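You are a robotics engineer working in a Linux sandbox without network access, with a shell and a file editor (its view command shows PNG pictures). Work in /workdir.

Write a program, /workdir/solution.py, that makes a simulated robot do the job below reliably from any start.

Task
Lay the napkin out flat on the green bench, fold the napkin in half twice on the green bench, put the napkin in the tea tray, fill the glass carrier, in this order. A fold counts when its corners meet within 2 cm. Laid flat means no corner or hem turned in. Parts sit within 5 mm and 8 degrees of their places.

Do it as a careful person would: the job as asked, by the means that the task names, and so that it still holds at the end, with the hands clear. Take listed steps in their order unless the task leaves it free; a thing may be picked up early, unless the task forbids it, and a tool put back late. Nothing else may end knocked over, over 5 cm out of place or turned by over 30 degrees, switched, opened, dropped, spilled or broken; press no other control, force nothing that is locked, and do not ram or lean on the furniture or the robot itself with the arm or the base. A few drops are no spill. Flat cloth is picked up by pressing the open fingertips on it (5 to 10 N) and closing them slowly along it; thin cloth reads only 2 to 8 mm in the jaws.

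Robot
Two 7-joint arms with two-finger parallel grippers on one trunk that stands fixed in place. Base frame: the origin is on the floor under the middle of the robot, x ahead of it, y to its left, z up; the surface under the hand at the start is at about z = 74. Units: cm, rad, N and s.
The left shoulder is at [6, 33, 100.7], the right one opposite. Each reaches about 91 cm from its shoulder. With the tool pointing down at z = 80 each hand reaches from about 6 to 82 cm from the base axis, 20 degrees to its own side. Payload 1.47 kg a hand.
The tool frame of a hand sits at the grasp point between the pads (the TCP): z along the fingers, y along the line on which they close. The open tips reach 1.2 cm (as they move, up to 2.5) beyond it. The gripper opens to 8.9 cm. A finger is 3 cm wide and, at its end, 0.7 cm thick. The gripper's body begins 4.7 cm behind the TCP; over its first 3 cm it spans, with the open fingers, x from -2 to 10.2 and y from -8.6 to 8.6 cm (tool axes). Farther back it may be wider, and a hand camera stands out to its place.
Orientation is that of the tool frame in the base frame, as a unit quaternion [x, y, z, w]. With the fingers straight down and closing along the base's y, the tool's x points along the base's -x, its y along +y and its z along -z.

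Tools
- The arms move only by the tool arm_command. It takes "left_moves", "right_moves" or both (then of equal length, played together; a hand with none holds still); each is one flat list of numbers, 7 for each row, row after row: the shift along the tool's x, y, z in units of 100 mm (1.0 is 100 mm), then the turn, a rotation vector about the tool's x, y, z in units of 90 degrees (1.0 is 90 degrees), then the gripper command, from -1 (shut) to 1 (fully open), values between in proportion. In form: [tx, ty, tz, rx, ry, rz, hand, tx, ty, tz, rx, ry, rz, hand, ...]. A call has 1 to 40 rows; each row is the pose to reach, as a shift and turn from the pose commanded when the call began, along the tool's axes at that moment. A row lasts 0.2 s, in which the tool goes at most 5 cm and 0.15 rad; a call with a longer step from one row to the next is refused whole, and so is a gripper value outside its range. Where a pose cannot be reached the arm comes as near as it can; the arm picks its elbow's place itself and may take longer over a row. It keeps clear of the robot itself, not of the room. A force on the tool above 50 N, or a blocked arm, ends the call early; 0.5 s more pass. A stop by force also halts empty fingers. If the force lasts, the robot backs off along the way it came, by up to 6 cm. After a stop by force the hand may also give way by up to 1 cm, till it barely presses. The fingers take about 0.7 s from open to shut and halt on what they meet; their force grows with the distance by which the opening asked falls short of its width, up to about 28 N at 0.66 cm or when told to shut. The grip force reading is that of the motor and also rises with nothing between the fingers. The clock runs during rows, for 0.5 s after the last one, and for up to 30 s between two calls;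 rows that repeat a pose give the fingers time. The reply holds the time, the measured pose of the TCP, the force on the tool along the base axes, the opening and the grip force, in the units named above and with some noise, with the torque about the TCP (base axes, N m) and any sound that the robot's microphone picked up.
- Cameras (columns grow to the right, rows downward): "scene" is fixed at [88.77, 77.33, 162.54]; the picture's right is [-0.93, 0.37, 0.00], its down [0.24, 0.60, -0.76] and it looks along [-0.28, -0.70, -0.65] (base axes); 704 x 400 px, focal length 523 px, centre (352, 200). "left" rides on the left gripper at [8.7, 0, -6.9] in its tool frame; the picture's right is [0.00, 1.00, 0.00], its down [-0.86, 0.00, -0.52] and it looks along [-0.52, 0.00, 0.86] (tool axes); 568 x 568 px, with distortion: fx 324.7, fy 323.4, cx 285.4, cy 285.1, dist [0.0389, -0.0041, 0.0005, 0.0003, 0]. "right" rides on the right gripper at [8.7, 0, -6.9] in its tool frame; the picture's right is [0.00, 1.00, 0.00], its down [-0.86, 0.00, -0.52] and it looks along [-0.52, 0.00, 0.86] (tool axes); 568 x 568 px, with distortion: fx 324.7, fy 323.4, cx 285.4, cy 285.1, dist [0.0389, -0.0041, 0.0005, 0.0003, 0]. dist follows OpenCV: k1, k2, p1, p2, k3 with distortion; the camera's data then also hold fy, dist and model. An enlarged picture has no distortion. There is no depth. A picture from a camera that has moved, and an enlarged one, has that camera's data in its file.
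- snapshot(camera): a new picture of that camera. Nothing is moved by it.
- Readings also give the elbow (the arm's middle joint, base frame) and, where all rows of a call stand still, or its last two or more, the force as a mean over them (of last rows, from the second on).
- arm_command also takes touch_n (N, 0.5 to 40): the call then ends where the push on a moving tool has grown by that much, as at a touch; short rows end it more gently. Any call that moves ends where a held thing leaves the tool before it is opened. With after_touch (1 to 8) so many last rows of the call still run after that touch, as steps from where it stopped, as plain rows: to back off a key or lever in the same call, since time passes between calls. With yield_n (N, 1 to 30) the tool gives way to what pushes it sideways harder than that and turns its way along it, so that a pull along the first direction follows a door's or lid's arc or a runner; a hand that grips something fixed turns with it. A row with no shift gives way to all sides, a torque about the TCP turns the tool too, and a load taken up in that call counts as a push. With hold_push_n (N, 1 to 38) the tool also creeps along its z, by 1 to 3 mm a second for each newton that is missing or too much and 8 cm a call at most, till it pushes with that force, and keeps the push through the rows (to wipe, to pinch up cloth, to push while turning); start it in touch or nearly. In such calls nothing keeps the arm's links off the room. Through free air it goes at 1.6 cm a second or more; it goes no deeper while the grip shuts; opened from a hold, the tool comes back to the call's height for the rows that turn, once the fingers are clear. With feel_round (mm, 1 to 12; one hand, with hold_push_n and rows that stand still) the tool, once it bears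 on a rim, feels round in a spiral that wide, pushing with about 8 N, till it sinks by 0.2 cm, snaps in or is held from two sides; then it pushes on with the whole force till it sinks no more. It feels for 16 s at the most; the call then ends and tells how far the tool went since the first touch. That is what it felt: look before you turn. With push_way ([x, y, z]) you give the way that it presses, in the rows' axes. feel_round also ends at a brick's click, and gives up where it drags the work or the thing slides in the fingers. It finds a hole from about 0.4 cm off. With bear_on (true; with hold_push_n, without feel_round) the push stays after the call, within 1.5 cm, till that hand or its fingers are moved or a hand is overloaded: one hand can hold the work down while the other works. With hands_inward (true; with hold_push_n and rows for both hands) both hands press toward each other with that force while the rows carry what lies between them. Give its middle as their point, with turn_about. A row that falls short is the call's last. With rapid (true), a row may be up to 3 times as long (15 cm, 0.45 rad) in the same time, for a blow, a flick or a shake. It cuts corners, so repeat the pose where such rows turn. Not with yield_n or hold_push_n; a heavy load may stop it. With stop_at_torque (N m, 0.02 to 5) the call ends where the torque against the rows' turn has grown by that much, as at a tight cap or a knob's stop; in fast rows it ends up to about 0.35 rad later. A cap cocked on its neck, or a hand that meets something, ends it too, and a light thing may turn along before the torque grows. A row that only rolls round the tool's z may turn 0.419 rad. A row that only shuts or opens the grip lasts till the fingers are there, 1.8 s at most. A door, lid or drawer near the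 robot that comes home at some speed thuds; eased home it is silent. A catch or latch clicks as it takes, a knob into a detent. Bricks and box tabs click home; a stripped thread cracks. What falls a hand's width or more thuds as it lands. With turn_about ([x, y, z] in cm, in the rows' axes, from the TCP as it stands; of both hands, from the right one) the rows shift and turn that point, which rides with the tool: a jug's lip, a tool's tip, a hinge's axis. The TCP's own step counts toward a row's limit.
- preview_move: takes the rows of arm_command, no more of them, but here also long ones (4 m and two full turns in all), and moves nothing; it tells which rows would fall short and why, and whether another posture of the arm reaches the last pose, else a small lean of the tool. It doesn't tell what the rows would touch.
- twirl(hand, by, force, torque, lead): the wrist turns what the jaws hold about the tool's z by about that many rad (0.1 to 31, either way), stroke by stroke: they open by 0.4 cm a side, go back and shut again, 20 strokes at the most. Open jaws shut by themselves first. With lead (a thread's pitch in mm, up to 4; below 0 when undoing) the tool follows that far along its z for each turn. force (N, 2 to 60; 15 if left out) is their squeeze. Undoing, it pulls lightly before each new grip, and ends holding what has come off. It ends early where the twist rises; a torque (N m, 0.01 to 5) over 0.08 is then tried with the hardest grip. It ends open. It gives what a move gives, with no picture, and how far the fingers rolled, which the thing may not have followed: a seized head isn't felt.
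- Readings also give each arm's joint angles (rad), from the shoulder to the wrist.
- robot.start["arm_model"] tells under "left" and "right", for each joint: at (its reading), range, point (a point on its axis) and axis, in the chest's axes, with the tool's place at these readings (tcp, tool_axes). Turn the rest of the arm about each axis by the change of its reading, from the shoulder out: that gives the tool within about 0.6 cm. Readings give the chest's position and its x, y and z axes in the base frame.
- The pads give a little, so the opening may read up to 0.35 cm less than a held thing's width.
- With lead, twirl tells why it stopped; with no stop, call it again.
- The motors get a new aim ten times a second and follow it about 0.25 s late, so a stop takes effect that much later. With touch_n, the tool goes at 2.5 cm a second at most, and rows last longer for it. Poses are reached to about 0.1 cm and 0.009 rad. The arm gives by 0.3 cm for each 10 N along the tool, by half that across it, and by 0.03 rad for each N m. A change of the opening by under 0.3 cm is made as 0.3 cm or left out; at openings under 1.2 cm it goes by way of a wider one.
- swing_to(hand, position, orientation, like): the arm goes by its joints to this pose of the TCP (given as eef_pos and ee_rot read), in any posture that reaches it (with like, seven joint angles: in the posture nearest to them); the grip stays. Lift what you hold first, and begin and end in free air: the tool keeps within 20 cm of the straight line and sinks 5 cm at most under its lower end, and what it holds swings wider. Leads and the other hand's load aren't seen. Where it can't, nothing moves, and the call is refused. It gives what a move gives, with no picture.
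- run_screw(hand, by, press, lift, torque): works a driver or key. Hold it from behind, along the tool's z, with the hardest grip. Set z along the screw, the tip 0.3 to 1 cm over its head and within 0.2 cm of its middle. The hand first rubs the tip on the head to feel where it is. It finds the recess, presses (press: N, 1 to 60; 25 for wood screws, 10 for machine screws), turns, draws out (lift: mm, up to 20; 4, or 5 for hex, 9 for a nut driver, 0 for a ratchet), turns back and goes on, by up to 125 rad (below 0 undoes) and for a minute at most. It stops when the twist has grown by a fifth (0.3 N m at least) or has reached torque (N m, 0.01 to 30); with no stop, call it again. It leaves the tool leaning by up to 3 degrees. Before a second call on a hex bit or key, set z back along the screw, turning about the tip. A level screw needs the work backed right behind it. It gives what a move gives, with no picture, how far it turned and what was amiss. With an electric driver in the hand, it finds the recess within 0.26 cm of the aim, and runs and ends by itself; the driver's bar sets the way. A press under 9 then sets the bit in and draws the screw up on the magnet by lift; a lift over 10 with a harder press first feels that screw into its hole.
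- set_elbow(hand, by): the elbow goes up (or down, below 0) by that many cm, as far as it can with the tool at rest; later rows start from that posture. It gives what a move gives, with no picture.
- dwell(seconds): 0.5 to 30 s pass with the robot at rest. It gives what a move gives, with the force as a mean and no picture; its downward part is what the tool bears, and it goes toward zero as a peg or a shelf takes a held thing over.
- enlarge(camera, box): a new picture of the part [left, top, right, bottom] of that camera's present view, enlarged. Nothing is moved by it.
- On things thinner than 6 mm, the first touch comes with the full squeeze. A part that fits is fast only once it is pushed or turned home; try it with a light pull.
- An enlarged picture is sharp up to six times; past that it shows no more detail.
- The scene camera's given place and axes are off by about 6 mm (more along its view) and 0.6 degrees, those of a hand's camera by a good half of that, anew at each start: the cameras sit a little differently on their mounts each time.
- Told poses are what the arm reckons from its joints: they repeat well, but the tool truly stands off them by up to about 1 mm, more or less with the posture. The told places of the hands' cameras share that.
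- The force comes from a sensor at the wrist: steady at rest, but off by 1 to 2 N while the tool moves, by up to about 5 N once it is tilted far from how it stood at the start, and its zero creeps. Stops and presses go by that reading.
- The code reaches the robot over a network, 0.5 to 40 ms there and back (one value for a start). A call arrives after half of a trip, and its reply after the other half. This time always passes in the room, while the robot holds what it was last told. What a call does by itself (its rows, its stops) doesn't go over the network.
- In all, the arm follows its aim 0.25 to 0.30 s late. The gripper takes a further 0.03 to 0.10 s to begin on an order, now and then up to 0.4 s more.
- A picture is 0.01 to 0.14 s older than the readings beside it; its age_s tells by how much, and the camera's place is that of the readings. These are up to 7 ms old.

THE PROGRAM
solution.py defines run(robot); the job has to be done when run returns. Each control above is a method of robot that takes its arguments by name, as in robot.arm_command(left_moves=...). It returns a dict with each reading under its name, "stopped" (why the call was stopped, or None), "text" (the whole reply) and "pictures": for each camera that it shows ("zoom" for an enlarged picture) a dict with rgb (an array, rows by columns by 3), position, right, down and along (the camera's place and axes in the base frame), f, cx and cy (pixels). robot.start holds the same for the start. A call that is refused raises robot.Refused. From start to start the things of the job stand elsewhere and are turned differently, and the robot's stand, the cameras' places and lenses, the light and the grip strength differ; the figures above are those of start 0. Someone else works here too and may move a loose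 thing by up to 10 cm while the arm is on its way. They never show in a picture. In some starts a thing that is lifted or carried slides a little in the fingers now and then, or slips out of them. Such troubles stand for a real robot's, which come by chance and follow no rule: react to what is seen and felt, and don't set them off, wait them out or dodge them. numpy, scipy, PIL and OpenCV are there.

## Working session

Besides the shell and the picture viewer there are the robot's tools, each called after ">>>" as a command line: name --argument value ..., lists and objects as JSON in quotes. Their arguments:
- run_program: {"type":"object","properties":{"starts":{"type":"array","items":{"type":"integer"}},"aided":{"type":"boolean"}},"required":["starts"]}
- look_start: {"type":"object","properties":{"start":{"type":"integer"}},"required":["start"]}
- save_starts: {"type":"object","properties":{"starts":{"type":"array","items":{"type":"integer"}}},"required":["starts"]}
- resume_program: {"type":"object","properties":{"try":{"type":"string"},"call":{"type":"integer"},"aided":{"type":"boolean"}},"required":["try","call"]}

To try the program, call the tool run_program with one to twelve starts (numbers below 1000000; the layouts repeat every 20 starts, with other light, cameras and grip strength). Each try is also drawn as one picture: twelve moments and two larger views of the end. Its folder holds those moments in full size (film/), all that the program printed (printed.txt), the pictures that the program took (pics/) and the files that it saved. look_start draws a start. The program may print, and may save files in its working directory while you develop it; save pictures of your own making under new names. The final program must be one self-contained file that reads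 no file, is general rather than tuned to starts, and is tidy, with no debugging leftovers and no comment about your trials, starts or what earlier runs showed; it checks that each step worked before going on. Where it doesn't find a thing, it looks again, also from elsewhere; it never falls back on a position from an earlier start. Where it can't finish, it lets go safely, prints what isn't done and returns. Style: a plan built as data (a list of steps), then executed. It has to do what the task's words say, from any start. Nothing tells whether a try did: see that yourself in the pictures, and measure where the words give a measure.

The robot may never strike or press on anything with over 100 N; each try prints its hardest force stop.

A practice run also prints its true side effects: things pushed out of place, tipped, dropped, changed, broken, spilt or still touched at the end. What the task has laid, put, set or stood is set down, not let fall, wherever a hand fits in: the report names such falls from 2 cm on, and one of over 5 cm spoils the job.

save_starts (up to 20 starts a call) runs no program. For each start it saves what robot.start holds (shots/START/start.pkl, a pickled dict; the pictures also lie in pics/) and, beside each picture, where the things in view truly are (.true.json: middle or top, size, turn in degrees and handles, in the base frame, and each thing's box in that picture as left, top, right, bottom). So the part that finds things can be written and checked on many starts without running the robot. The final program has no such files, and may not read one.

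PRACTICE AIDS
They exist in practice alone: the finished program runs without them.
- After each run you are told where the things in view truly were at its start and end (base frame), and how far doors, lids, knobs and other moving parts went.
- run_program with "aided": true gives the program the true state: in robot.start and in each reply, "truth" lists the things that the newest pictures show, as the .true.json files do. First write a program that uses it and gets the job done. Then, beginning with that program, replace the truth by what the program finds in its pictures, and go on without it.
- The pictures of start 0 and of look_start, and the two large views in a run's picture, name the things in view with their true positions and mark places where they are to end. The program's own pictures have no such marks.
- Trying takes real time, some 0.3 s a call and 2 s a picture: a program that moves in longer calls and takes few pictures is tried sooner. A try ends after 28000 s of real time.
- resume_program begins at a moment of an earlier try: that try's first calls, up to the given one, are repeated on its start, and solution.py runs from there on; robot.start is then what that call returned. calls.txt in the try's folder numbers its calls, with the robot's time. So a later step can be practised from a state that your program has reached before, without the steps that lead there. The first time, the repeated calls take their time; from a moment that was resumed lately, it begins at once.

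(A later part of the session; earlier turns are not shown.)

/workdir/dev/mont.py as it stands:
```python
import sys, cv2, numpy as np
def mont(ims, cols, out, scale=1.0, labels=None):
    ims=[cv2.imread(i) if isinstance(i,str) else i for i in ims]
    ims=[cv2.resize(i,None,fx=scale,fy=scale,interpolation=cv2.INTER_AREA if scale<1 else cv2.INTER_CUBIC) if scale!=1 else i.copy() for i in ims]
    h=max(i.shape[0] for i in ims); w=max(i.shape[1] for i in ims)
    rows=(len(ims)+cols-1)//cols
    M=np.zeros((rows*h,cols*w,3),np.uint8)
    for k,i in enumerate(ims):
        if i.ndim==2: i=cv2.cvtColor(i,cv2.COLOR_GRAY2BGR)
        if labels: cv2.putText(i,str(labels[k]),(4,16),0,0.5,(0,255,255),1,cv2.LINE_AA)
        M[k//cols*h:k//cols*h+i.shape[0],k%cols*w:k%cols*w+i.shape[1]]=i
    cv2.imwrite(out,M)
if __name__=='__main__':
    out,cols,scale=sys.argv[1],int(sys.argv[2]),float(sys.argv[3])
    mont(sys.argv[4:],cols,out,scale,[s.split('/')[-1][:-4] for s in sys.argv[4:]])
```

```bash
cd /workdir; python3 - <<'E'
import pickle, numpy as np
np.set_printoptions(precision=3,suppress=True)
for i in range(20):
    d=pickle.load(open(f'shots/{i}/start.pkl','rb'))
    P=d['pictures'];s=P['scene']
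    print(i,d['left_eef_pos'],d['right_eef_pos'],d['left_ee_rot'],d['chest position'],s['position'],s['along'],s['f'],P['left']['f'],P['left']['cx'],P['left']['rgb'].shape,P['left']['dist'][:2], (P['left']['position']-d['left_eef_pos']).round(2))
E
```

```text
0 [45.03, 10.73, 105.0] [43.3, -31.24, 101.88] [0.0, 1.0, 0.0, 0.0] [-0.0, 0.01, 100.71] [ 88.77  77.33 162.54] [-0.282 -0.705 -0.651] 523.2 324.7 285.4 (568, 568, 3) [ 0.039 -0.004] [-8.57 -0.02  6.92]
1 [49.07, 21.03, 99.24] [42.38, -18.6, 104.7] [-0.001, 1.0, 0.0, 0.0] [-0.01, -0.01, 100.71] [ 90.83  88.57 152.21] [-0.296 -0.761 -0.578] 549.5 324.7 285.4 (568, 568, 3) [ 0.039 -0.004] [-8.6   0.06  6.92]
2 [44.17, 13.86, 103.71] [42.31, -18.77, 106.7] [0.001, 1.0, -0.001, 0.0] [0.01, 0.01, 100.7] [ 88.42  79.43 164.28] [-0.294 -0.692 -0.66 ] 529.7 324.7 285.4 (568, 568, 3) [ 0.039 -0.004] [-8.77 -0.02  6.9 ]
3 [49.97, 7.55, 109.22] [42.48, -26.93, 109.52] [0.0, 1.0, 0.0, 0.0] [0.0, 0.0, 100.7] [ 80.2   64.81 176.71] [-0.243 -0.618 -0.747] 493.9 324.7 285.4 (568, 568, 3) [ 0.039 -0.004] [-8.76  0.07  6.92]
4 [39.0, 2.98, 106.66] [44.82, -42.63, 99.65] [0.001, 1.0, 0.0, 0.0] [0.0, -0.01, 100.7] [ 72.26  74.51 213.68] [-0.139 -0.558 -0.818] 549.5 324.7 285.4 (568, 568, 3) [ 0.039 -0.004] [-8.79 -0.01  6.92]
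5 [38.27, 8.33, 106.7] [42.55, -18.12, 106.47] [0.0, 1.0, 0.0, 0.0] [0.02, 0.01, 100.71] [ 44.54  92.16 150.86] [-0.026 -0.774 -0.633] 465.4 324.7 285.4 (568, 568, 3) [ 0.039 -0.004] [-8.6   0.07  6.9 ]
6 [46.3, -0.92, 107.87] [40.39, -34.93, 105.28] [-0.001, 1.0, -0.001, 0.0] [0.01, -0.02, 100.7] [ 73.59  50.76 184.33] [-0.17  -0.556 -0.813] 448.6 324.7 285.4 (568, 568, 3) [ 0.039 -0.004] [-8.74  0.1   6.93]
7 [46.19, 2.49, 102.17] [42.35, -48.08, 104.92] [0.0, 1.0, 0.0, 0.001] [0.01, -0.02, 100.69] [ 81.41  84.28 197.04] [-0.225 -0.647 -0.729] 549.5 324.7 285.4 (568, 568, 3) [ 0.039 -0.004] [-8.61  0.06  6.89]
8 [38.85, 4.84, 105.67] [46.73, -37.09, 106.78] [0.001, 1.0, 0.0, 0.0] [0.01, -0.01, 100.7] [ 66.06  87.46 151.24] [-0.216 -0.78  -0.588] 517.8 324.7 285.4 (568, 568, 3) [ 0.039 -0.004] [-8.58  0.05  6.92]
9 [38.95, 3.93, 107.93] [37.01, -27.79, 107.75] [0.0, 1.0, 0.0, 0.0] [-0.0, 0.02, 100.7] [ 60.23  48.43 189.96] [-0.139 -0.49  -0.861] 447.5 324.7 285.4 (568, 568, 3) [ 0.039 -0.004] [-8.71 -0.08  6.93]
10 [44.02, 14.26, 101.56] [42.72, -17.93, 102.69] [-0.001, 1.0, 0.0, 0.0] [-0.0, -0.0, 100.71] [ 92.05  99.46 195.73] [-0.249 -0.664 -0.705] 549.5 324.7 285.4 (568, 568, 3) [ 0.039 -0.004] [-8.79 -0.04  6.9 ]
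11 [44.4, 13.07, 103.39] [38.66, -25.45, 109.51] [0.0, 1.0, 0.0, 0.0] [-0.02, -0.0, 100.7] [ 58.35  63.27 182.41] [-0.069 -0.557 -0.828] 420.1 324.7 285.4 (568, 568, 3) [ 0.039 -0.004] [-8.65 -0.05  6.91]
12 [42.72, 17.79, 102.23] [42.89, -17.46, 103.7] [0.001, 1.0, 0.001, 0.0] [-0.0, -0.02, 100.71] [ 84.82  90.38 152.39] [-0.266 -0.767 -0.584] 537.8 324.7 285.4 (568, 568, 3) [ 0.039 -0.004] [-8.75  0.01  6.9 ]
13 [37.34, 11.66, 107.05] [40.52, -22.39, 109.05] [0.0, 1.0, -0.001, 0.001] [-0.0, -0.0, 100.69] [ 70.73  66.43 182.09] [-0.204 -0.57  -0.796] 474.0 324.7 285.4 (568, 568, 3) [ 0.039 -0.004] [-8.72 -0.11  6.91]
14 [46.26, -1.53, 101.3] [43.56, -47.0, 105.67] [0.0, 1.0, 0.0, 0.0] [-0.01, 0.01, 100.71] [ 50.14 100.97 180.15] [-0.058 -0.735 -0.676] 549.5 324.7 285.4 (568, 568, 3) [ 0.039 -0.004] [-8.62 -0.05  6.92]
15 [38.04, 9.15, 106.03] [41.39, -20.68, 109.45] [0.001, 1.0, 0.001, 0.001] [0.0, 0.0, 100.69] [ 59.19  56.33 193.4 ] [-0.106 -0.468 -0.878] 427.9 324.7 285.4 (568, 568, 3) [ 0.039 -0.004] [-8.61  0.08  6.89]
16 [56.84, 25.02, 99.7] [47.12, -30.05, 103.02] [-0.001, 1.0, 0.0, 0.0] [0.0, 0.02, 100.72] [ 21.36  44.79 192.23] [ 0.221 -0.471 -0.854] 453.2 324.7 285.4 (568, 568, 3) [ 0.039 -0.004] [-8.59  0.09  6.92]
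17 [45.04, 10.77, 99.12] [40.76, -21.93, 103.93] [-0.001, 1.0, 0.0, 0.0] [0.02, -0.01, 100.7] [ 73.05 101.21 198.82] [-0.153 -0.659 -0.736] 549.5 324.7 285.4 (568, 568, 3) [ 0.039 -0.004] [-8.57  0.03  6.9 ]
18 [44.0, 14.3, 100.89] [41.48, -20.56, 104.24] [0.0, 1.0, 0.0, 0.0] [0.01, -0.0, 100.7] [ 81.07  72.27 176.54] [-0.211 -0.618 -0.758] 474.5 324.7 285.4 (568, 568, 3) [ 0.039 -0.004] [-8.75  0.05  6.93]
19 [39.07, -2.74, 108.2] [47.96, -43.22, 103.69] [0.0, 1.0, 0.0, 0.0] [0.01, -0.01, 100.71] [ 86.93  35.85 191.59] [-0.286 -0.477 -0.831] 534.5 324.7 285.4 (568, 568, 3) [ 0.039 -0.004] [-8.76 -0.04  6.91]
```

View /workdir/viz/rights.png

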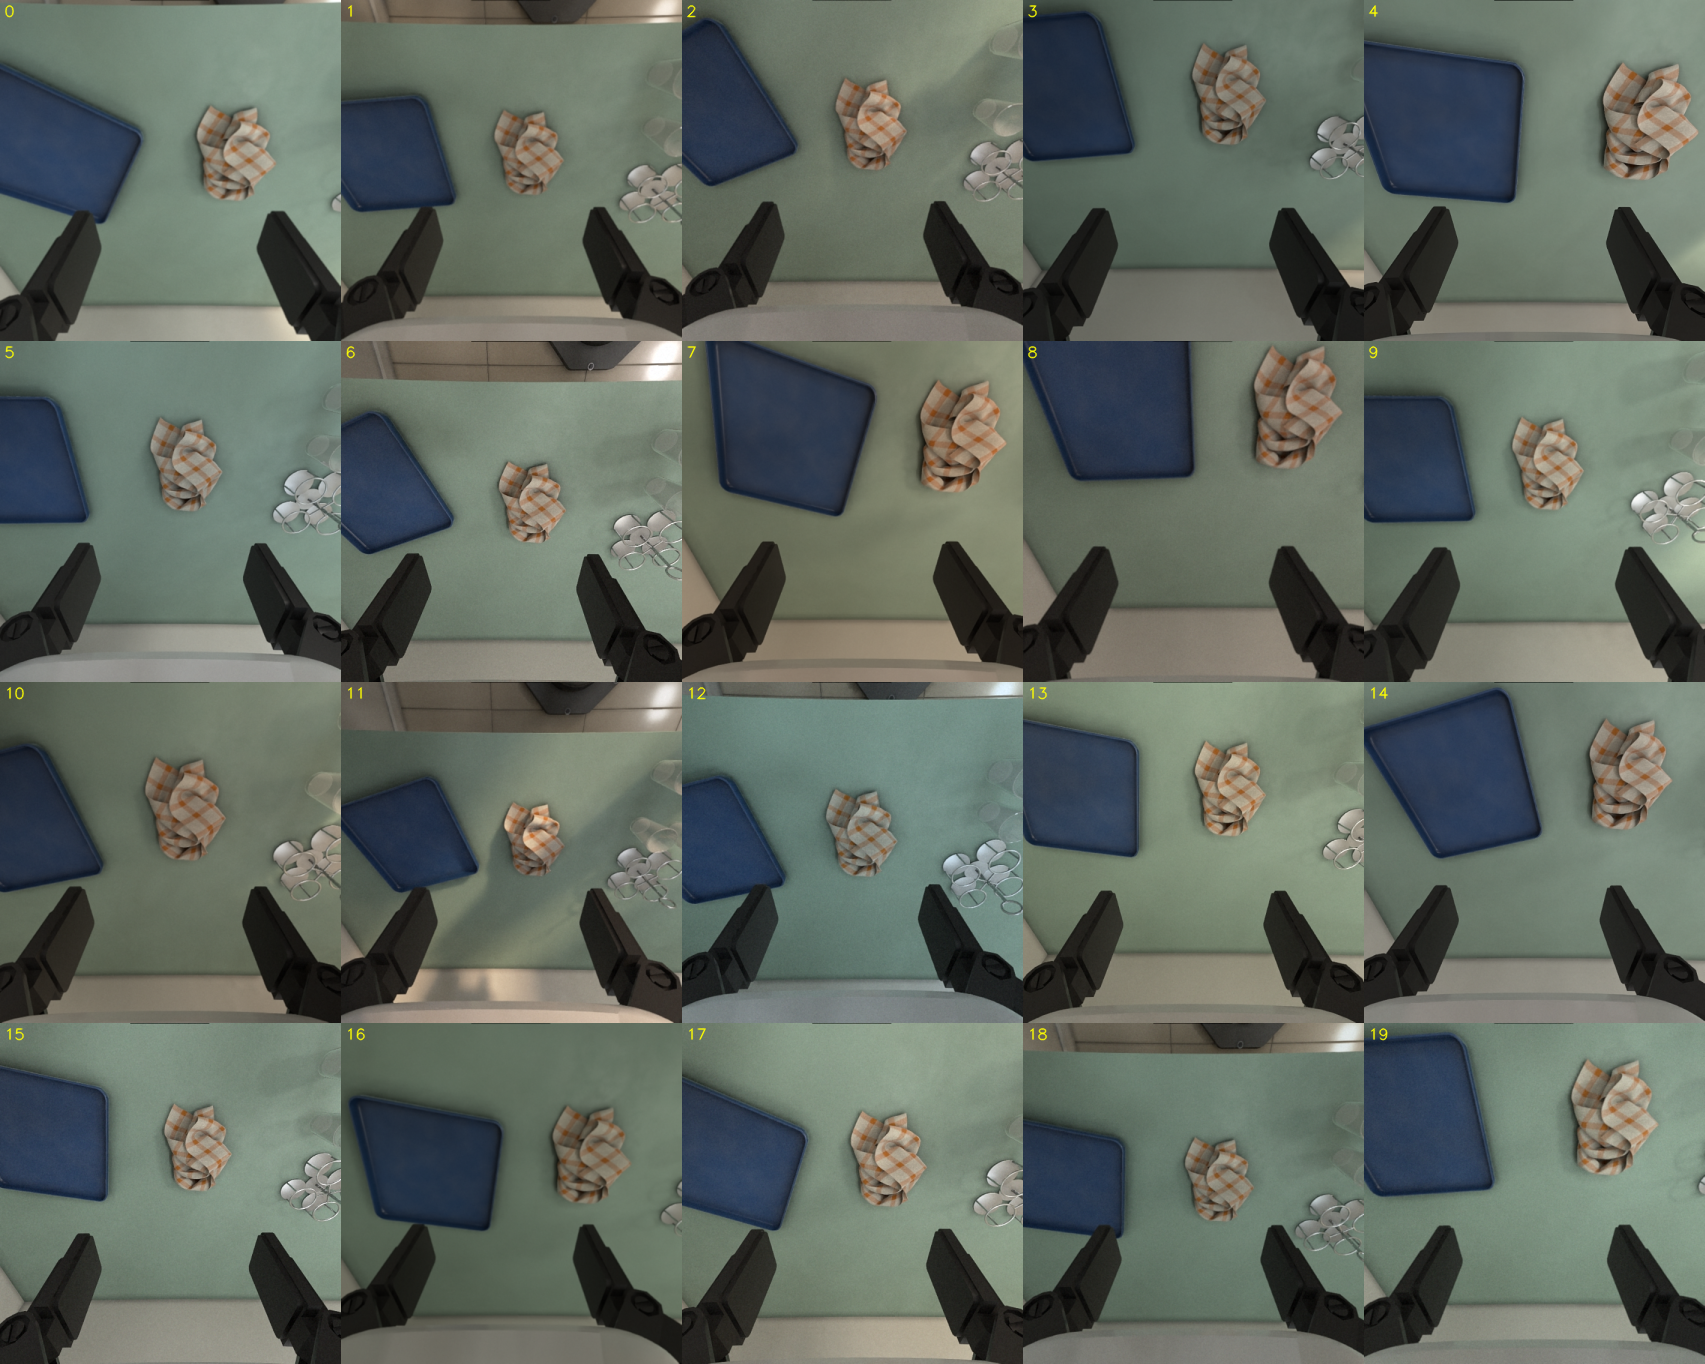

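View /workdir/viz/lefts.png

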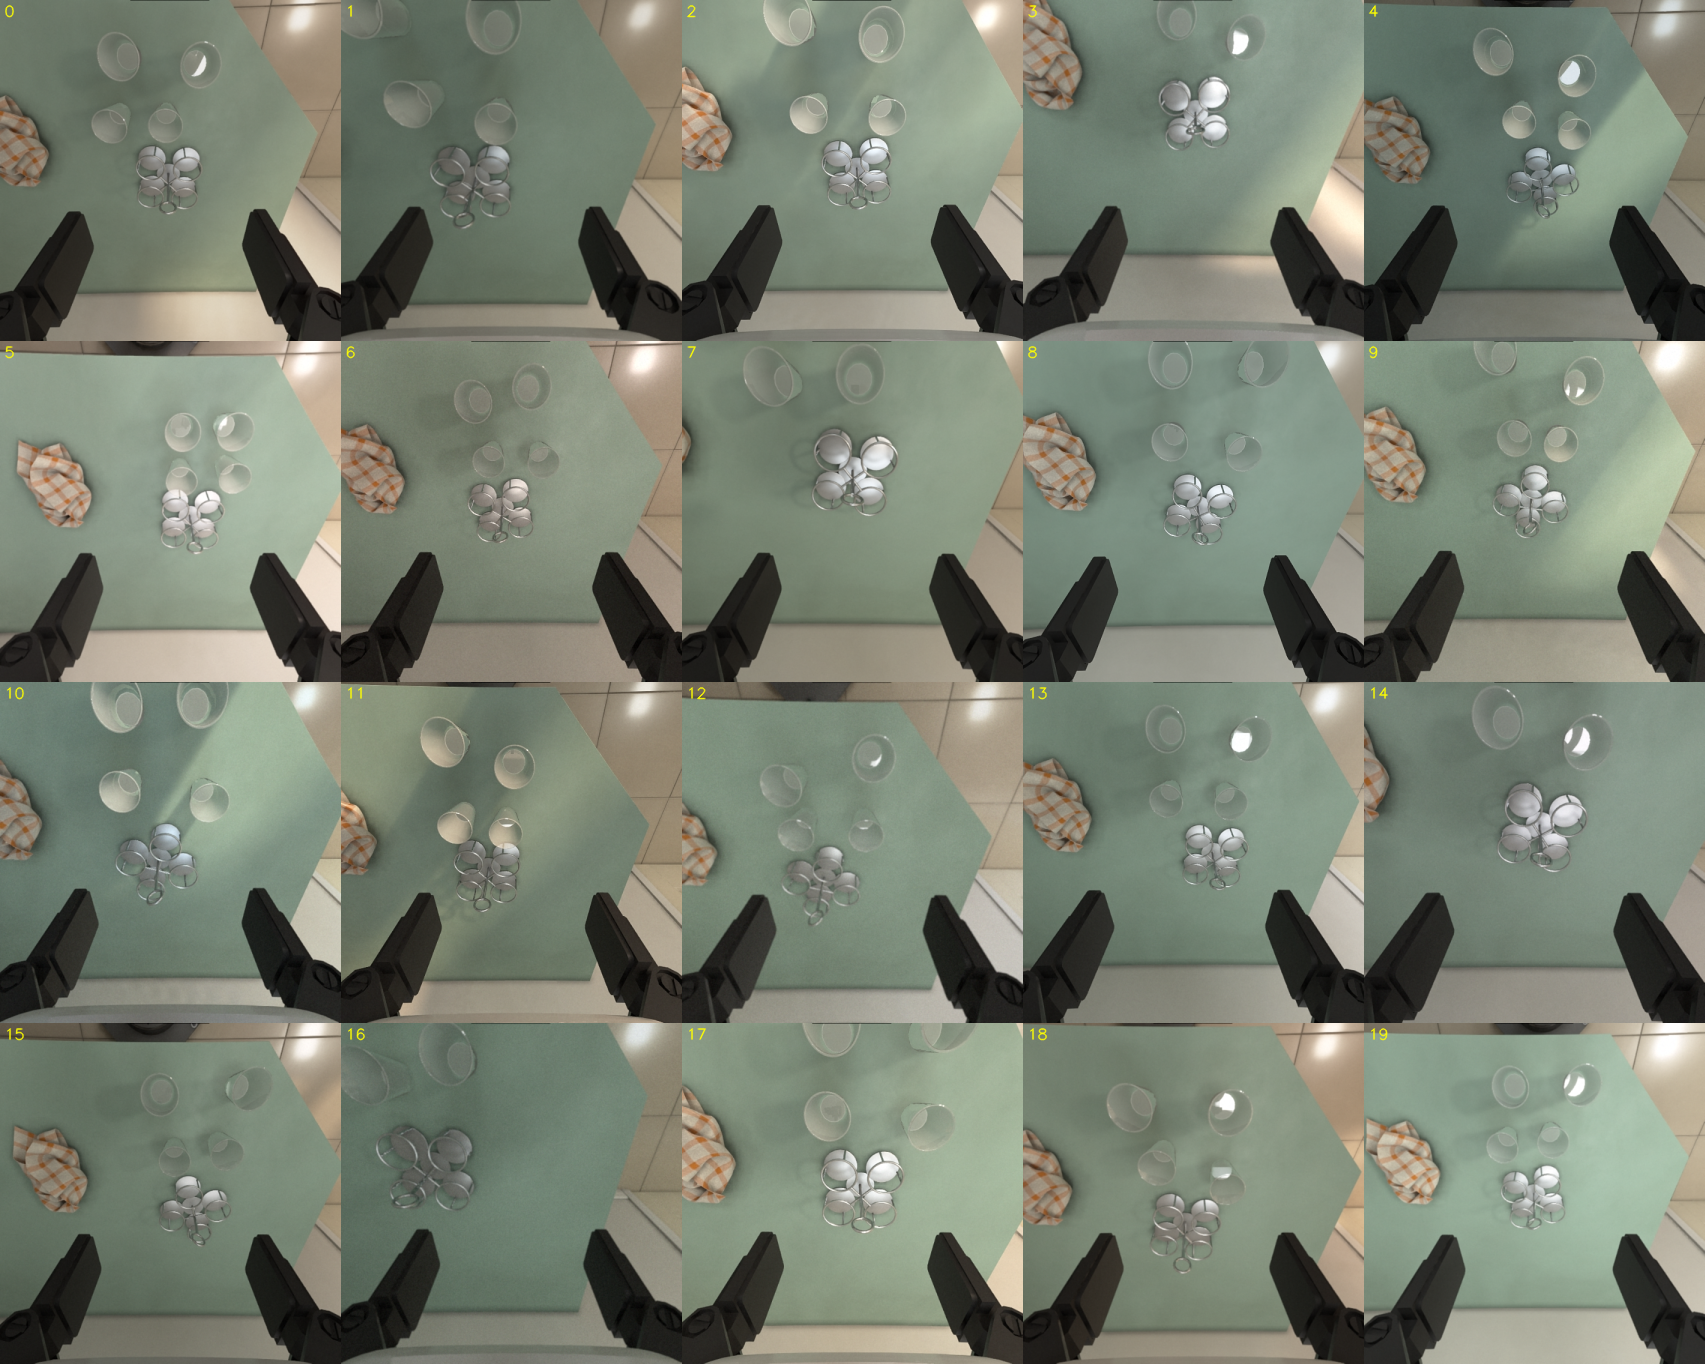

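```bash
cd /workdir; cat > dev/xlib.py <<'E'
import time, math, pickle
import numpy as np, cv2
from scipy.spatial.transform import Rotation as Rot
np.set_printoptions(precision=2,suppress=True,linewidth=200)
Z0=74.0
def Rz(a): return Rot.from_rotvec([0,0,a]).as_matrix()
DOWN=np.diag([-1.,1.,-1.])
def ori(yaw=0.,pitch=0.,roll=0.):
    """yaw deg: heading of tool -x; pitch: tips lean toward heading (+)"""
    return Rz(np.radians(yaw))@Rot.from_rotvec([np.radians(roll),0,0]).as_matrix()@Rot.from_rotvec([0,-np.radians(pitch),0]).as_matrix()@DOWN
class X:
    def __init__(s,robot):
        s.r=robot; s.last=robot.start; s.t0=time.time(); s.n=0
        s.g={h:(1.0 if s.last[h+'_gripper_width']>8.5 else (-1.0 if s.last[h+'_gripper_width']<1.2 else s.last[h+'_gripper_width']/4.45-1)) for h in('left','right')}
    def pos(s,h): return np.array(s.last[h+'_eef_pos'],float)
    def R(s,h): return Rot.from_quat(s.last[h+'_ee_rot']).as_matrix()
    def log(s,tag):
        l=s.last
        print(f"[{tag}] t={l['time_s']} real={time.time()-s.t0:.0f} stop={l['stopped']}")
        for h in('left','right'):
            print('    ',h,l[h+'_eef_pos'],'F',l[h+'_wrist_force'],'w',l[h+'_gripper_width'],'gf',l[h+'_gripper_force'],'q',l[h+'_joint angles'])
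        for t in l.get('truth',{}).get('things',[]) if isinstance(l.get('truth'),dict) else l.get('truth',[]) or []:
            if t['name']=='napkin': print('     napkin',t.get('own_corners'),t.get('lies_open'),t.get('top_z'),{k:v for k,v in t.items() if k not in('name','centre','corners','own_corners','lies_open','top_z','box')})
    def rows(s,h,poses):
        p0,R0=s.pos(h),s.R(h); out=[]
        for p,R,g in poses:
            out+=list(R0.T@(p-p0)/10)+list(Rot.from_matrix(R0.T@R).as_rotvec()/(np.pi/2))+[g]
        return [float(v) for v in out]
    def play(s,tr,**kw):
        n=len(next(iter(tr.values())))
        for a in range(0,n,40):
            args={h+'_moves':s.rows(h,tr[h][a:a+40]) for h in tr}
            s.last=s.r.arm_command(**args,**kw)
            for h in tr: s.g[h]=tr[h][min(a+40,n)-1][2]
            if s.last['stopped']: break
        return s.last
    def path(s,ways,step=4.0,astep=0.13,**kw):
        """ways: list of dict hand->(p,R,g) ; None keeps"""
        hands=sorted({h for w in ways for h in w if h in('left','right')})
        cur={h:(s.pos(h),s.R(h),s.g[h]) for h in hands}; tr={h:[] for h in hands}
        for w in ways:
            nx={}
            n=w.get('n',1)
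            for h in hands:
                t=list(w.get(h,(None,None,None))); t+=[None]*(3-len(t))
                nx[h]=tuple(cur[h][i] if t[i] is None else (np.array(t[i],float) if i<2 else t[i]) for i in range(3))
                n=max(n,math.ceil(np.linalg.norm(nx[h][0]-cur[h][0])/w.get('step',step)),math.ceil(Rot.from_matrix(cur[h][1].T@nx[h][1]).magnitude()/astep))
            for h in hands:
                rv=Rot.from_matrix(cur[h][1].T@nx[h][1]).as_rotvec()
                for k in range(1,n+1):
                    u=k/n
                    tr[h].append((cur[h][0]+(nx[h][0]-cur[h][0])*u,cur[h][1]@Rot.from_rotvec(rv*u).as_matrix(),cur[h][2]+(nx[h][2]-cur[h][2])*u))
            cur=nx
        return s.play(tr,**kw)
    def go(s,h,p=None,R=None,g=None,n=1,**kw): return s.path([{h:(p,R,g),'n':n}],**kw)
    def snap(s,c):
        s.last=s.r.snapshot(camera=c); return s.last['pictures'][c]
    def zoom(s,c,box):
        s.last=s.r.enlarge(camera=c,box=[int(b) for b in box]); return s.last['pictures']['zoom']
def G(w): return float(np.clip(w/4.45-1,-1,1))
def cam_pose(c,R): return np.array(c,float)-R@np.array([8.7,0,-6.9])
def project(pic,P):
    d=np.asarray(P,float)-pic['position']; z=d@pic['along']; x=d@pic['right']/z; y=d@pic['down']/z
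    if pic.get('dist') is not None:
        k1,k2,p1,p2,k3=pic['dist']; r2=x*x+y*y; f=1+r2*(k1+r2*(k2+r2*k3))
        x,y=x*f+2*p1*x*y+p2*(r2+2*x*x),y*f+p1*(r2+2*y*y)+2*p2*x*y
    return np.stack([x*pic['f']+pic['cx'],y*pic.get('fy',pic['f'])+pic['cy']],-1)
E
cat > dev/e1.py <<'E'
def run(robot):
    x=X(robot); x.log('start')
    print(type(robot.start.get('truth')), [k for k in robot.start])
    R=ori(0,-31)
    x.go('right',cam_pose([51,-20,100],R),R); x.log('over')
    print(x.last['text']); print(list(x.last['pictures']))
    p=x.snap('right'); x.log('snap')
    x.zoom('right',[120,120,450,450]); x.log('zoom')
    x.go('left',cam_pose([59.7,10.3,106],R),R); p=x.snap('left'); x.zoom('left',[150,150,420,420])
    x.go('left',[45,25,110],ori(0))
    x.go('right',[43.3,-24.6,84],ori(45),G(4.5)); x.snap('right'); x.log('above')
    x.go('right',[43.3,-24.6,78]);
    x.go('right',[43.3,-24.6,75],step=0.5,touch_n=4); x.log('touch'); print(x.last['text'])
    x.snap('right')
    x.go('right',None,None,-1,n=10,hold_push_n=6); x.log('shut'); print(x.last['text'])
    x.snap('right')
    x.go('right',[43.3,-24.6,100]); x.snap('scene'); x.log('lift')
    x.go('right',[48,-22,124]); x.snap('scene'); x.log('lift');x.snap('right')
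    p=project(x.last['pictures']['right'],[48,-22,100])
    s=x.snap('scene'); u,v=project(s,[48,-22,100]); x.zoom('scene',[max(0,u-120),max(0,v-120),u+120,v+120]); x.log('end')
E
cat dev/xlib.py dev/e1.py > solution.py
```

```text
(no output)
```

>>> run_program --starts '[0]' --aided true

```text
start 0: the program crashed; ended at 2 s after 2 calls; force stops 0; side effects: none; picture: runs/002_start0/film.png
truly, at the start (base frame, cm): napkin middle [52.0, -20.0, 76.1], its own corners [[53.4, -18.5, 74.1], [42.5, -25.2, 74.6], [46.4, -17.5, 75.2], [53.2, -22.6, 78.9]], 17% lying open; green bench top [69.8, -19.8, 74.0], turned -90.0 degrees; tea tray top [52.7, -52.9, 74.4], turned -117.0 degrees; glass carrier middle [59.7, 10.3, 80.7], turned -94.0 degrees; chai glass middle [37.0, 4.2, 78.0], turned -87.0 degrees; chai glass middle [38.1, 15.0, 78.0], turned -108.0 degrees; chai glass middle [46.2, 1.4, 78.0], turned -57.0 degrees; chai glass middle [46.2, 10.1, 78.0], turned -86.0 degrees; tea tray middle [52.7, -52.9, 75.1], turned -117.0 degrees
truly, at the end (base frame, cm): napkin middle [52.0, -20.0, 76.1], its own corners [[53.4, -18.5, 74.1], [42.5, -25.2, 74.6], [46.4, -17.5, 75.2], [53.2, -22.6, 78.9]], 17% lying open; green bench top [69.8, -19.8, 74.0], turned -90.0 degrees; glass carrier middle [59.7, 10.3, 80.7], turned -94.0 degrees; chai glass middle [37.0, 4.2, 78.0], turned -87.0 degrees; chai glass middle [38.1, 15.0, 78.0], turned -108.0 degrees; chai glass middle [46.2, 1.4, 78.0], turned -57.0 degrees; chai glass middle [46.2, 10.1, 78.0], turned -86.0 degrees; tea tray middle [52.7, -52.9, 75.1], turned -117.0 degrees
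[start] t=0.0 real=0 stop=None
     left [45.03, 10.73, 105.0] F [0.0, 0.0, 0.0] w 8.87 gf 0.0 q [0.478, -0.103, 0.038, 1.916, 0.003, 1.328, -2.625]
     right [43.3, -31.24, 101.88] F [0.0, 0.0, 0.0] w 8.87 gf 0.0 q [-1.138, -0.675, 0.92, 2.213, 0.529, 1.407, 2.705]
     napkin [[53.4, -18.5, 74.1], [42.5, -25.2, 74.6], [46.4, -17.5, 75.2], [53.2, -22.6, 78.9]] 0.17 81.2 {}
<class 'list'> ['stopped', 'text', 'time_s', 'left_eef_pos', 'left_ee_rot', 'left_wrist_force', 'left_torque', 'left_gripper_width', 'left_gripper_force', 'left_joint angles', 'left_elbow', 'right_eef_pos', 'right_ee_rot', 'right_wrist_force', 'right_torque', 'right_gripper_width', 'right_gripper_force', 'right_joint angles', 'right_elbow', 'chest position', 'chest axes', 'truth', 'pictures', 'arm_model']
[over] t=2.0 real=2 stop=None
     left [45.03, 10.75, 105.0] F [0.2, 0.2, 0.1] w 8.87 gf 0.0 q [0.478, -0.103, 0.038, 1.916, 0.003, 1.328, -2.625]
     right [54.93, -20.02, 89.58] F [0.1, -0.3, -0.2] w 8.87 gf 0.0 q [-2.307, -0.929, 2.084, 1.276, 0.689, 1.899, 2.946]
     napkin [[53.4, -18.5, 74.1], [42.5, -25.2, 74.6], [46.4, -17.5, 75.2], [53.2, -22.6, 78.9]] 0.17 81.2 {}
time_s: 2.0
left_eef_pos: [45.03, 10.75, 105.0]
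left_ee_rot: [0.0, 1.0, 0.0, 0.0]
left_wrist_force: [0.2, 0.2, 0.1]
left_torque: [-0.03, 0.03, 0.0]
left_gripper_width: 8.87
left_gripper_force: 0.0
left_joint angles: [0.478, -0.103, 0.038, 1.916, 0.003, 1.328, -2.625]
left_elbow: [7.9, 31.8, 130.42]
right_eef_pos: [54.93, -20.02, 89.58]
right_ee_rot: [-0.002, 0.964, -0.001, -0.267]
right_wrist_force: [0.1, -0.3, -0.2]
right_torque: [0.05, 0.04, -0.05]
right_gripper_width: 8.87
right_gripper_force: 0.0
right_joint angles: [-2.307, -0.929, 2.084, 1.276, 0.689, 1.899, 2.946]
right_elbow: [26.19, -17.59, 116.2]
right joints allow a turn about the tool's z of: [0.175, -6.283]
chest position: [-0.0, 0.01, 100.71]
chest axes: [[1.0, 0.0001, 0.0], [-0.0001, 1.0, 0.0], [0.0, 0.0, 1.0]]
[]
Traceback (most recent call last):
  File "solution.py", line 74, in run
    p=x.snap('right'); x.log('snap')
                       ~~~~~^^^^^^^^
  File "solution.py", line 19, in log
    print(f"[{tag}] t={l['time_s']} real={time.time()-s.t0:.0f} stop={l['stopped']}")
                       ~^^^^^^^^^^
KeyError: 'time_s'
```

```bash
cd /workdir; ls -R . | grep -v shots | head -80
```

```text
.:
dev
pics
runs
solution.py
start0
viz

./dev:
e1.py
mont.py
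xlib.py

./pics:

./runs:
002_start0

./runs/002_start0:
calls.txt
film
film.png
pics
printed.txt
solution.py

./runs/002_start0/film:
00_0s.png
01_0s.png
02_0s.png
03_0s.png
04_0s.png
05_0s.png
06_2s.png
07_2s.png
08_2s.png
09_2s.png
10_2s.png
11_2s.png

./runs/002_start0/pics:
000_left.json
000_left.png
000_right.json
000_right.png
000_scene.json
000_scene.png
002_right.json
002_right.png

0
1
10
11
12
13
14
15
16
17
18
19
2
3
4
5
6
7
8
9

pics
start.pkl

000_left.json
000_left.png
000_left.true.json
000_right.json
000_right.png
000_right.true.json
```

```bash
cd /workdir; python3 - <<'E'
s=open('dev/xlib.py').read()
s=s.replace("s.last=s.r.snapshot(camera=c); return s.last['pictures'][c]","o=s.r.snapshot(camera=c); s.last={**s.last,**o}; s.o=o; return o['pictures'][c]")
s=s.replace("s.last=s.r.enlarge(camera=c,box=[int(b) for b in box]); return s.last['pictures']['zoom']","o=s.r.enlarge(camera=c,box=[int(b) for b in box]); s.last={**s.last,**o}; s.o=o; return o['pictures']['zoom']")
open('dev/xlib.py','w').write(s)
s=open('dev/e1.py').read()
s=s.replace("x.log('snap')","x.log('snap'); print(x.o['text'],list(x.o))").replace("x.log('zoom')","x.log('zoom'); print(x.o['text'],{k:v for k,v in x.o['pictures']['zoom'].items() if k!='rgb'},x.o['pictures']['zoom']['rgb'].shape)")
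open('dev/e1.py','w').write(s)
E
cat dev/xlib.py dev/e1.py > solution.py
```

```text
(no output)
```

>>> run_program --starts '[0]' --aided true

```text
start 0: the program ran to its end; ended at 19 s after 21 calls; force stops 0; side effects: napkin is still touched; picture: runs/003_start0/film.png
truly, at the start (base frame, cm): napkin middle [52.0, -20.0, 76.1], its own corners [[53.4, -18.5, 74.1], [42.5, -25.2, 74.6], [46.4, -17.5, 75.2], [53.2, -22.6, 78.9]], 17% lying open; green bench top [69.8, -19.8, 74.0], turned -90.0 degrees; tea tray top [52.7, -52.9, 74.4], turned -117.0 degrees; glass carrier middle [59.7, 10.3, 80.7], turned -94.0 degrees; chai glass middle [37.0, 4.2, 78.0], turned -87.0 degrees; chai glass middle [38.1, 15.0, 78.0], turned -108.0 degrees; chai glass middle [46.2, 1.4, 78.0], turned -57.0 degrees; chai glass middle [46.2, 10.1, 78.0], turned -86.0 degrees; tea tray middle [52.7, -52.9, 75.1], turned -117.0 degrees
truly, at the end (base frame, cm): napkin middle [51.3, -20.9, 100.9], its own corners [[53.2, -18.4, 94.7], [47.4, -22.6, 120.9], [47.8, -22.1, 91.6], [54.3, -19.1, 79.5]], 12% lying open; green bench top [69.8, -19.8, 74.0], turned -90.0 degrees; tea tray top [52.7, -52.9, 74.4], turned -117.0 degrees; glass carrier middle [59.7, 10.3, 80.7], turned -94.0 degrees; chai glass middle [37.0, 4.2, 78.0], turned -87.0 degrees; chai glass middle [38.1, 15.0, 78.0], turned -108.0 degrees; chai glass middle [46.2, 1.4, 78.0], turned -57.0 degrees; chai glass middle [46.2, 10.1, 78.0], turned -86.0 degrees
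as was asked; the commanded pose now lies on the row's line, as far along as the tool got
[shut] t=14.6 real=34 stop=None
     left [45.02, 24.92, 109.92] F [0.3, 0.2, 0.4] w 8.87 gf 0.0 q [0.443, -0.269, -0.201, 1.934, -0.056, 1.473, -2.887]
     right [43.43, -24.5, 76.78] F [-0.9, -0.3, 6.4] w 0.2 gf 28.1 q [-1.688, -0.382, 1.986, 2.522, 0.691, 0.572, 2.082]
     napkin [[53.4, -18.5, 74.1], [42.7, -24.8, 74.0], [46.2, -17.2, 75.2], [52.8, -22.6, 79.0]] 0.17 81.1 {}
time_s: 14.6
left_eef_pos: [45.02, 24.92, 109.92]
left_ee_rot: [0.0, 1.0, 0.002, -0.001]
left_wrist_force: [0.3, 0.2, 0.4]
left_mean force: [0.22, 0.06, 0.38]
left_torque: [-0.02, 0.05, 0.0]
left_gripper_width: 8.87
left_gripper_force: 0.0
left_joint angles: [0.443, -0.269, -0.201, 1.934, -0.056, 1.473, -2.887]
left_elbow: [3.89, 35.21, 130.3]
right_eef_pos: [43.43, -24.5, 76.78]
right_ee_rot: [-0.379, 0.925, 0.002, -0.001]
right_wrist_force: [-0.9, -0.3, 6.4]
right_mean force: [-0.1, -0.59, 7.06]
right_torque: [-0.07, 0.1, -0.01]
right_gripper_width: 0.2
right_gripper_force: 28.1
right_joint angles: [-1.688, -0.382, 1.986, 2.522, 0.691, 0.572, 2.082]
right_elbow: [12.29, -20.7, 127.11]
right joints allow a turn about the tool's z of: [1.222, -5.585]
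chest position: [-0.01, 0.01, 100.71]
chest axes: [[1.0, 0.0, 0.0001], [0.0, 1.0, -0.0001], [-0.0001, 0.0001, 1.0]]
[lift] t=16.5 real=45 stop=None
     left [45.03, 24.92, 109.91] F [0.2, 0.2, 0.5] w 8.87 gf 0.0 q [0.443, -0.269, -0.201, 1.934, -0.056, 1.473, -2.887]
     right [43.23, -24.65, 99.75] F [0.0, 0.0, -0.2] w 0.2 gf 27.6 q [-0.908, -0.583, 0.93, 2.246, 0.478, 1.306, 2.161]
     napkin [[41.5, -20.3, 74.1], [42.6, -25.2, 96.6], [42.0, -16.6, 74.1], [42.3, -16.2, 77.4]] 0.2 98.7 {}
[lift] t=18.8 real=54 stop=None
     left [45.04, 24.92, 109.92] F [-0.2, 0.1, 0.5] w 8.87 gf 0.1 q [0.443, -0.269, -0.201, 1.934, -0.056, 1.473, -2.887]
     right [48.01, -22.1, 124.04] F [0.0, 0.2, 0.0] w 0.2 gf 27.7 q [-0.974, 0.157, 1.41, 1.18, -0.157, 1.936, 2.733]
     napkin [[54.0, -18.8, 94.8], [47.4, -22.6, 120.9], [48.3, -21.5, 91.5], [54.5, -18.7, 79.6]] 0.12 122.8 {}
[end] t=18.8 real=57 stop=None
     left [45.04, 24.92, 109.92] F [-0.2, 0.1, 0.5] w 8.87 gf 0.1 q [0.443, -0.269, -0.201, 1.934, -0.056, 1.473, -2.887]
     right [48.01, -22.1, 124.04] F [0.0, 0.2, 0.0] w 0.2 gf 27.7 q [-0.974, 0.157, 1.41, 1.18, -0.157, 1.936, 2.733]
     napkin [[53.2, -18.4, 94.7], [47.4, -22.6, 120.9], [47.8, -22.1, 91.6], [54.3, -19.1, 79.5]] 0.12 122.9 {}
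```

```bash
cd /workdir; ls runs; ls runs/*/pics | grep png | tail -30
```

```text
002_start0
003_start0
000_left.png
000_right.png
000_scene.png
002_right.png
000_left.png
000_right.png
000_scene.png
002_right.png
003_zoom.png
005_left.png
006_zoom.png
010_right.png
013_right.png
016_right.png
018_scene.png
020_scene.png
021_right.png
022_scene.png
023_zoom.png
```

```bash
cd /workdir; cat runs/003_start0/printed.txt | cut -c1-400 | sed -n 28,100p; cat runs/003_start0/calls.txt | cut -c1-150; cd runs/003_start0/pics; python3 /workdir/dev/mont.py /workdir/viz/a.png 3 1 002_right.png 010_right.png 013_right.png 016_right.png 021_right.png 005_left.png
```

```text
chest position: [0.02, 0.01, 100.71]
chest axes: [[1.0, 0.0, -0.0001], [0.0, 1.0, 0.0], [0.0001, 0.0, 1.0]]
[]
[snap] t=2.0 real=3 stop=None
     left [45.04, 10.74, 104.99] F [0.4, 0.0, 0.1] w 8.87 gf 0.0 q [0.478, -0.103, 0.038, 1.916, 0.003, 1.328, -2.625]
     right [54.92, -20.03, 89.52] F [0.0, 0.0, -0.8] w 8.87 gf 0.0 q [-2.306, -0.929, 2.084, 1.279, 0.688, 1.897, 2.95]
     napkin [[53.4, -18.5, 74.1], [42.5, -25.2, 74.6], [46.4, -17.5, 75.2], [53.2, -22.6, 78.9]] 0.17 81.2 {}
taken ['stopped', 'text', 'taken', 'truth', 'pictures']
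[zoom] t=2.0 real=4 stop=None
     left [45.04, 10.74, 104.99] F [0.4, 0.0, 0.1] w 8.87 gf 0.0 q [0.478, -0.103, 0.038, 1.916, 0.003, 1.328, -2.625]
     right [54.92, -20.03, 89.52] F [0.0, 0.0, -0.8] w 8.87 gf 0.0 q [-2.306, -0.929, 2.084, 1.279, 0.688, 1.897, 2.95]
     napkin [[53.4, -18.5, 74.1], [42.5, -25.2, 74.6], [46.4, -17.5, 75.2], [53.2, -22.6, 78.9]] 0.17 81.2 {}
1.73 times; it has an f, cx and cy of its own {'position': array([ 51.  , -19.91, 100.1 ]), 'right': array([-0.,  1., -0.]), 'down': array([1., 0., 0.]), 'along': array([ 0., -0., -1.]), 'f': 562.0, 'cx': 284.7, 'cy': 284.2, 'age_s': 0.103} (568, 568, 3)
[above] t=8.7 real=15 stop=None
     left [45.04, 24.91, 109.9] F [0.1, 0.0, 0.1] w 8.87 gf 0.1 q [0.443, -0.267, -0.201, 1.934, -0.056, 1.473, -2.887]
     right [43.15, -24.64, 83.94] F [-0.5, -0.4, -0.2] w 4.52 gf 0.1 q [-1.155, -0.384, 1.386, 2.512, 0.555, 0.785, 2.162]
     napkin [[53.4, -18.5, 74.1], [42.5, -25.2, 74.6], [46.4, -17.5, 75.2], [53.2, -22.6, 78.9]] 0.17 81.2 {}
[touch] t=11.2 real=23 stop=stopped in row 6 (right hand): the force on the tool changed by as much as was asked; the commanded pose now lies on the row's line, as far along as the tool got
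     left [45.03, 24.92, 109.92] F [0.2, 0.1, 0.3] w 8.87 gf 0.0 q [0.443, -0.269, -0.201, 1.934, -0.056, 1.473, -2.887]
     right [43.4, -24.55, 76.49] F [0.2, 0.3, 0.9] w 4.52 gf 0.0 q [-1.705, -0.384, 2.005, 2.525, 0.7, 0.56, 2.073]
     napkin [[53.4, -18.5, 74.1], [42.4, -25.4, 74.1], [46.4, -17.5, 75.2], [53.2, -22.6, 78.9]] 0.18 81.2 {}
time_s: 11.2
left_eef_pos: [45.03, 24.92, 109.92]
left_ee_rot: [0.0, 1.0, 0.002, -0.001]
left_wrist_force: [0.2, 0.1, 0.3]
left_torque: [0.0, 0.04, 0.0]
left_gripper_width: 8.87
left_gripper_force: 0.0
left_joint angles: [0.443, -0.269, -0.201, 1.934, -0.056, 1.473, -2.887]
left_elbow: [3.89, 35.21, 130.3]
right_eef_pos: [43.4, -24.55, 76.49]
right_ee_rot: [-0.38, 0.925, 0.002, 0.0]
right_wrist_force: [0.2, 0.3, 0.9]
right_torque: [-0.02, -0.02, 0.01]
right_gripper_width: 4.52
right_gripper_force: 0.0
right_joint angles: [-1.705, -0.384, 2.005, 2.525, 0.7, 0.56, 2.073]
right_elbow: [12.49, -20.69, 126.98]
right joints allow a turn about the tool's z of: [1.222, -5.585]
chest position: [-0.01, 0.01, 100.71]
chest axes: [[1.0, 0.0, 0.0001], [0.0, 1.0, 0.0], [-0.0001, 0.0, 1.0]]
stopped in row 6 (right hand): the force on the tool changed by as much as was asked; the commanded pose now lies on the row's line, as far along as the tool got
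[shut] t=14.6 real=34 stop=None
     left [45.02, 24.92, 109.92] F [0.3, 0.2, 0.4] w 8.87 gf 0.0 q [0.443, -0.269, -0.201, 1.934, -0.056, 1.473, -2.887]
     right [43.43, -24.5, 76.78] F [-0.9, -0.3, 6.4] w 0.2 gf 28.1 q [-1.688, -0.382, 1.986, 2.522, 0.691, 0.572, 2.082]
     napkin [[53.4, -18.5, 74.1], [42.7, -24.8, 74.0], [46.2, -17.2, 75.2], [52.8, -22.6, 79.0]] 0.17 81.1 {}
time_s: 14.6
left_eef_pos: [45.02, 24.92, 109.92]
left_ee_rot: [0.0, 1.0, 0.002, -0.001]
left_wrist_force: [0.3, 0.2, 0.4]
left_mean force: [0.22, 0.06, 0.38]
left_torque: [-0.02, 0.05, 0.0]
left_gripper_width: 8.87
left_gripper_force: 0.0
left_joint angles: [0.443, -0.269, -0.201, 1.934, -0.056, 1.473, -2.887]
left_elbow: [3.89, 35.21, 130.3]
right_eef_pos: [43.43, -24.5, 76.78]
right_ee_rot: [-0.379, 0.925, 0.002, -0.001]
right_wrist_force: [-0.9, -0.3, 6.4]
right_mean force: [-0.1, -0.59, 7.06]
right_torque: [-0.07, 0.1, -0.01]
right_gripper_width: 0.2
right_gripper_force: 28.1
right_joint angles: [-1.688, -0.382, 1.986, 2.522, 0.691, 0.572, 2.082]
right_elbow: [12.29, -20.7, 127.11]
right joints allow a turn about the tool's z of: [1.222, -5.585]
chest position: [-0.01, 0.01, 100.71]
chest axes: [[1.0, 0.0, 0.0001], [0.0, 1.0, -0.0001], [-0.0001, 0.0001, 1.0]]
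[lift] t=16.5 real=45 stop=None
     left [45.03, 24.92, 109.91] F [0.2, 0.2, 0.5] w 8.87 gf 0.0 q [0.443, -0.269, -0.201, 1.934, -0.056, 1.473, -2.887]
     right [43.23, -24.65, 99.75] F [0.0, 0.0, -0.2] w 0.2 gf 27.6 q [-0.908, -0.583, 0.93, 2.246, 0.478, 1.306, 2.161]
     napkin [[41.5, -20.3, 74.1], [42.6, -25.2, 96.6], [42.0, -16.6, 74.1], [42.3, -16.2, 77.4]] 0.2 98.7 {}
[lift] t=18.8 real=54 stop=None
1 2.0 s arm_command
2 2.0 s snapshot
3 2.0 s enlarge
4 3.6 s arm_command
5 3.6 s snapshot
6 3.7 s enlarge
7 6.5 s arm_command
8 8.7 s arm_command
9 8.7 s snapshot
10 9.6 s arm_command
11 11.2 s arm_command
12 11.2 s snapshot
13 14.6 s arm_command
14 14.6 s snapshot
15 16.5 s arm_command
16 16.5 s snapshot
17 18.8 s arm_command
18 18.8 s snapshot
19 18.9 s snapshot
20 18.9 s snapshot
21 18.9 s enlarge
```

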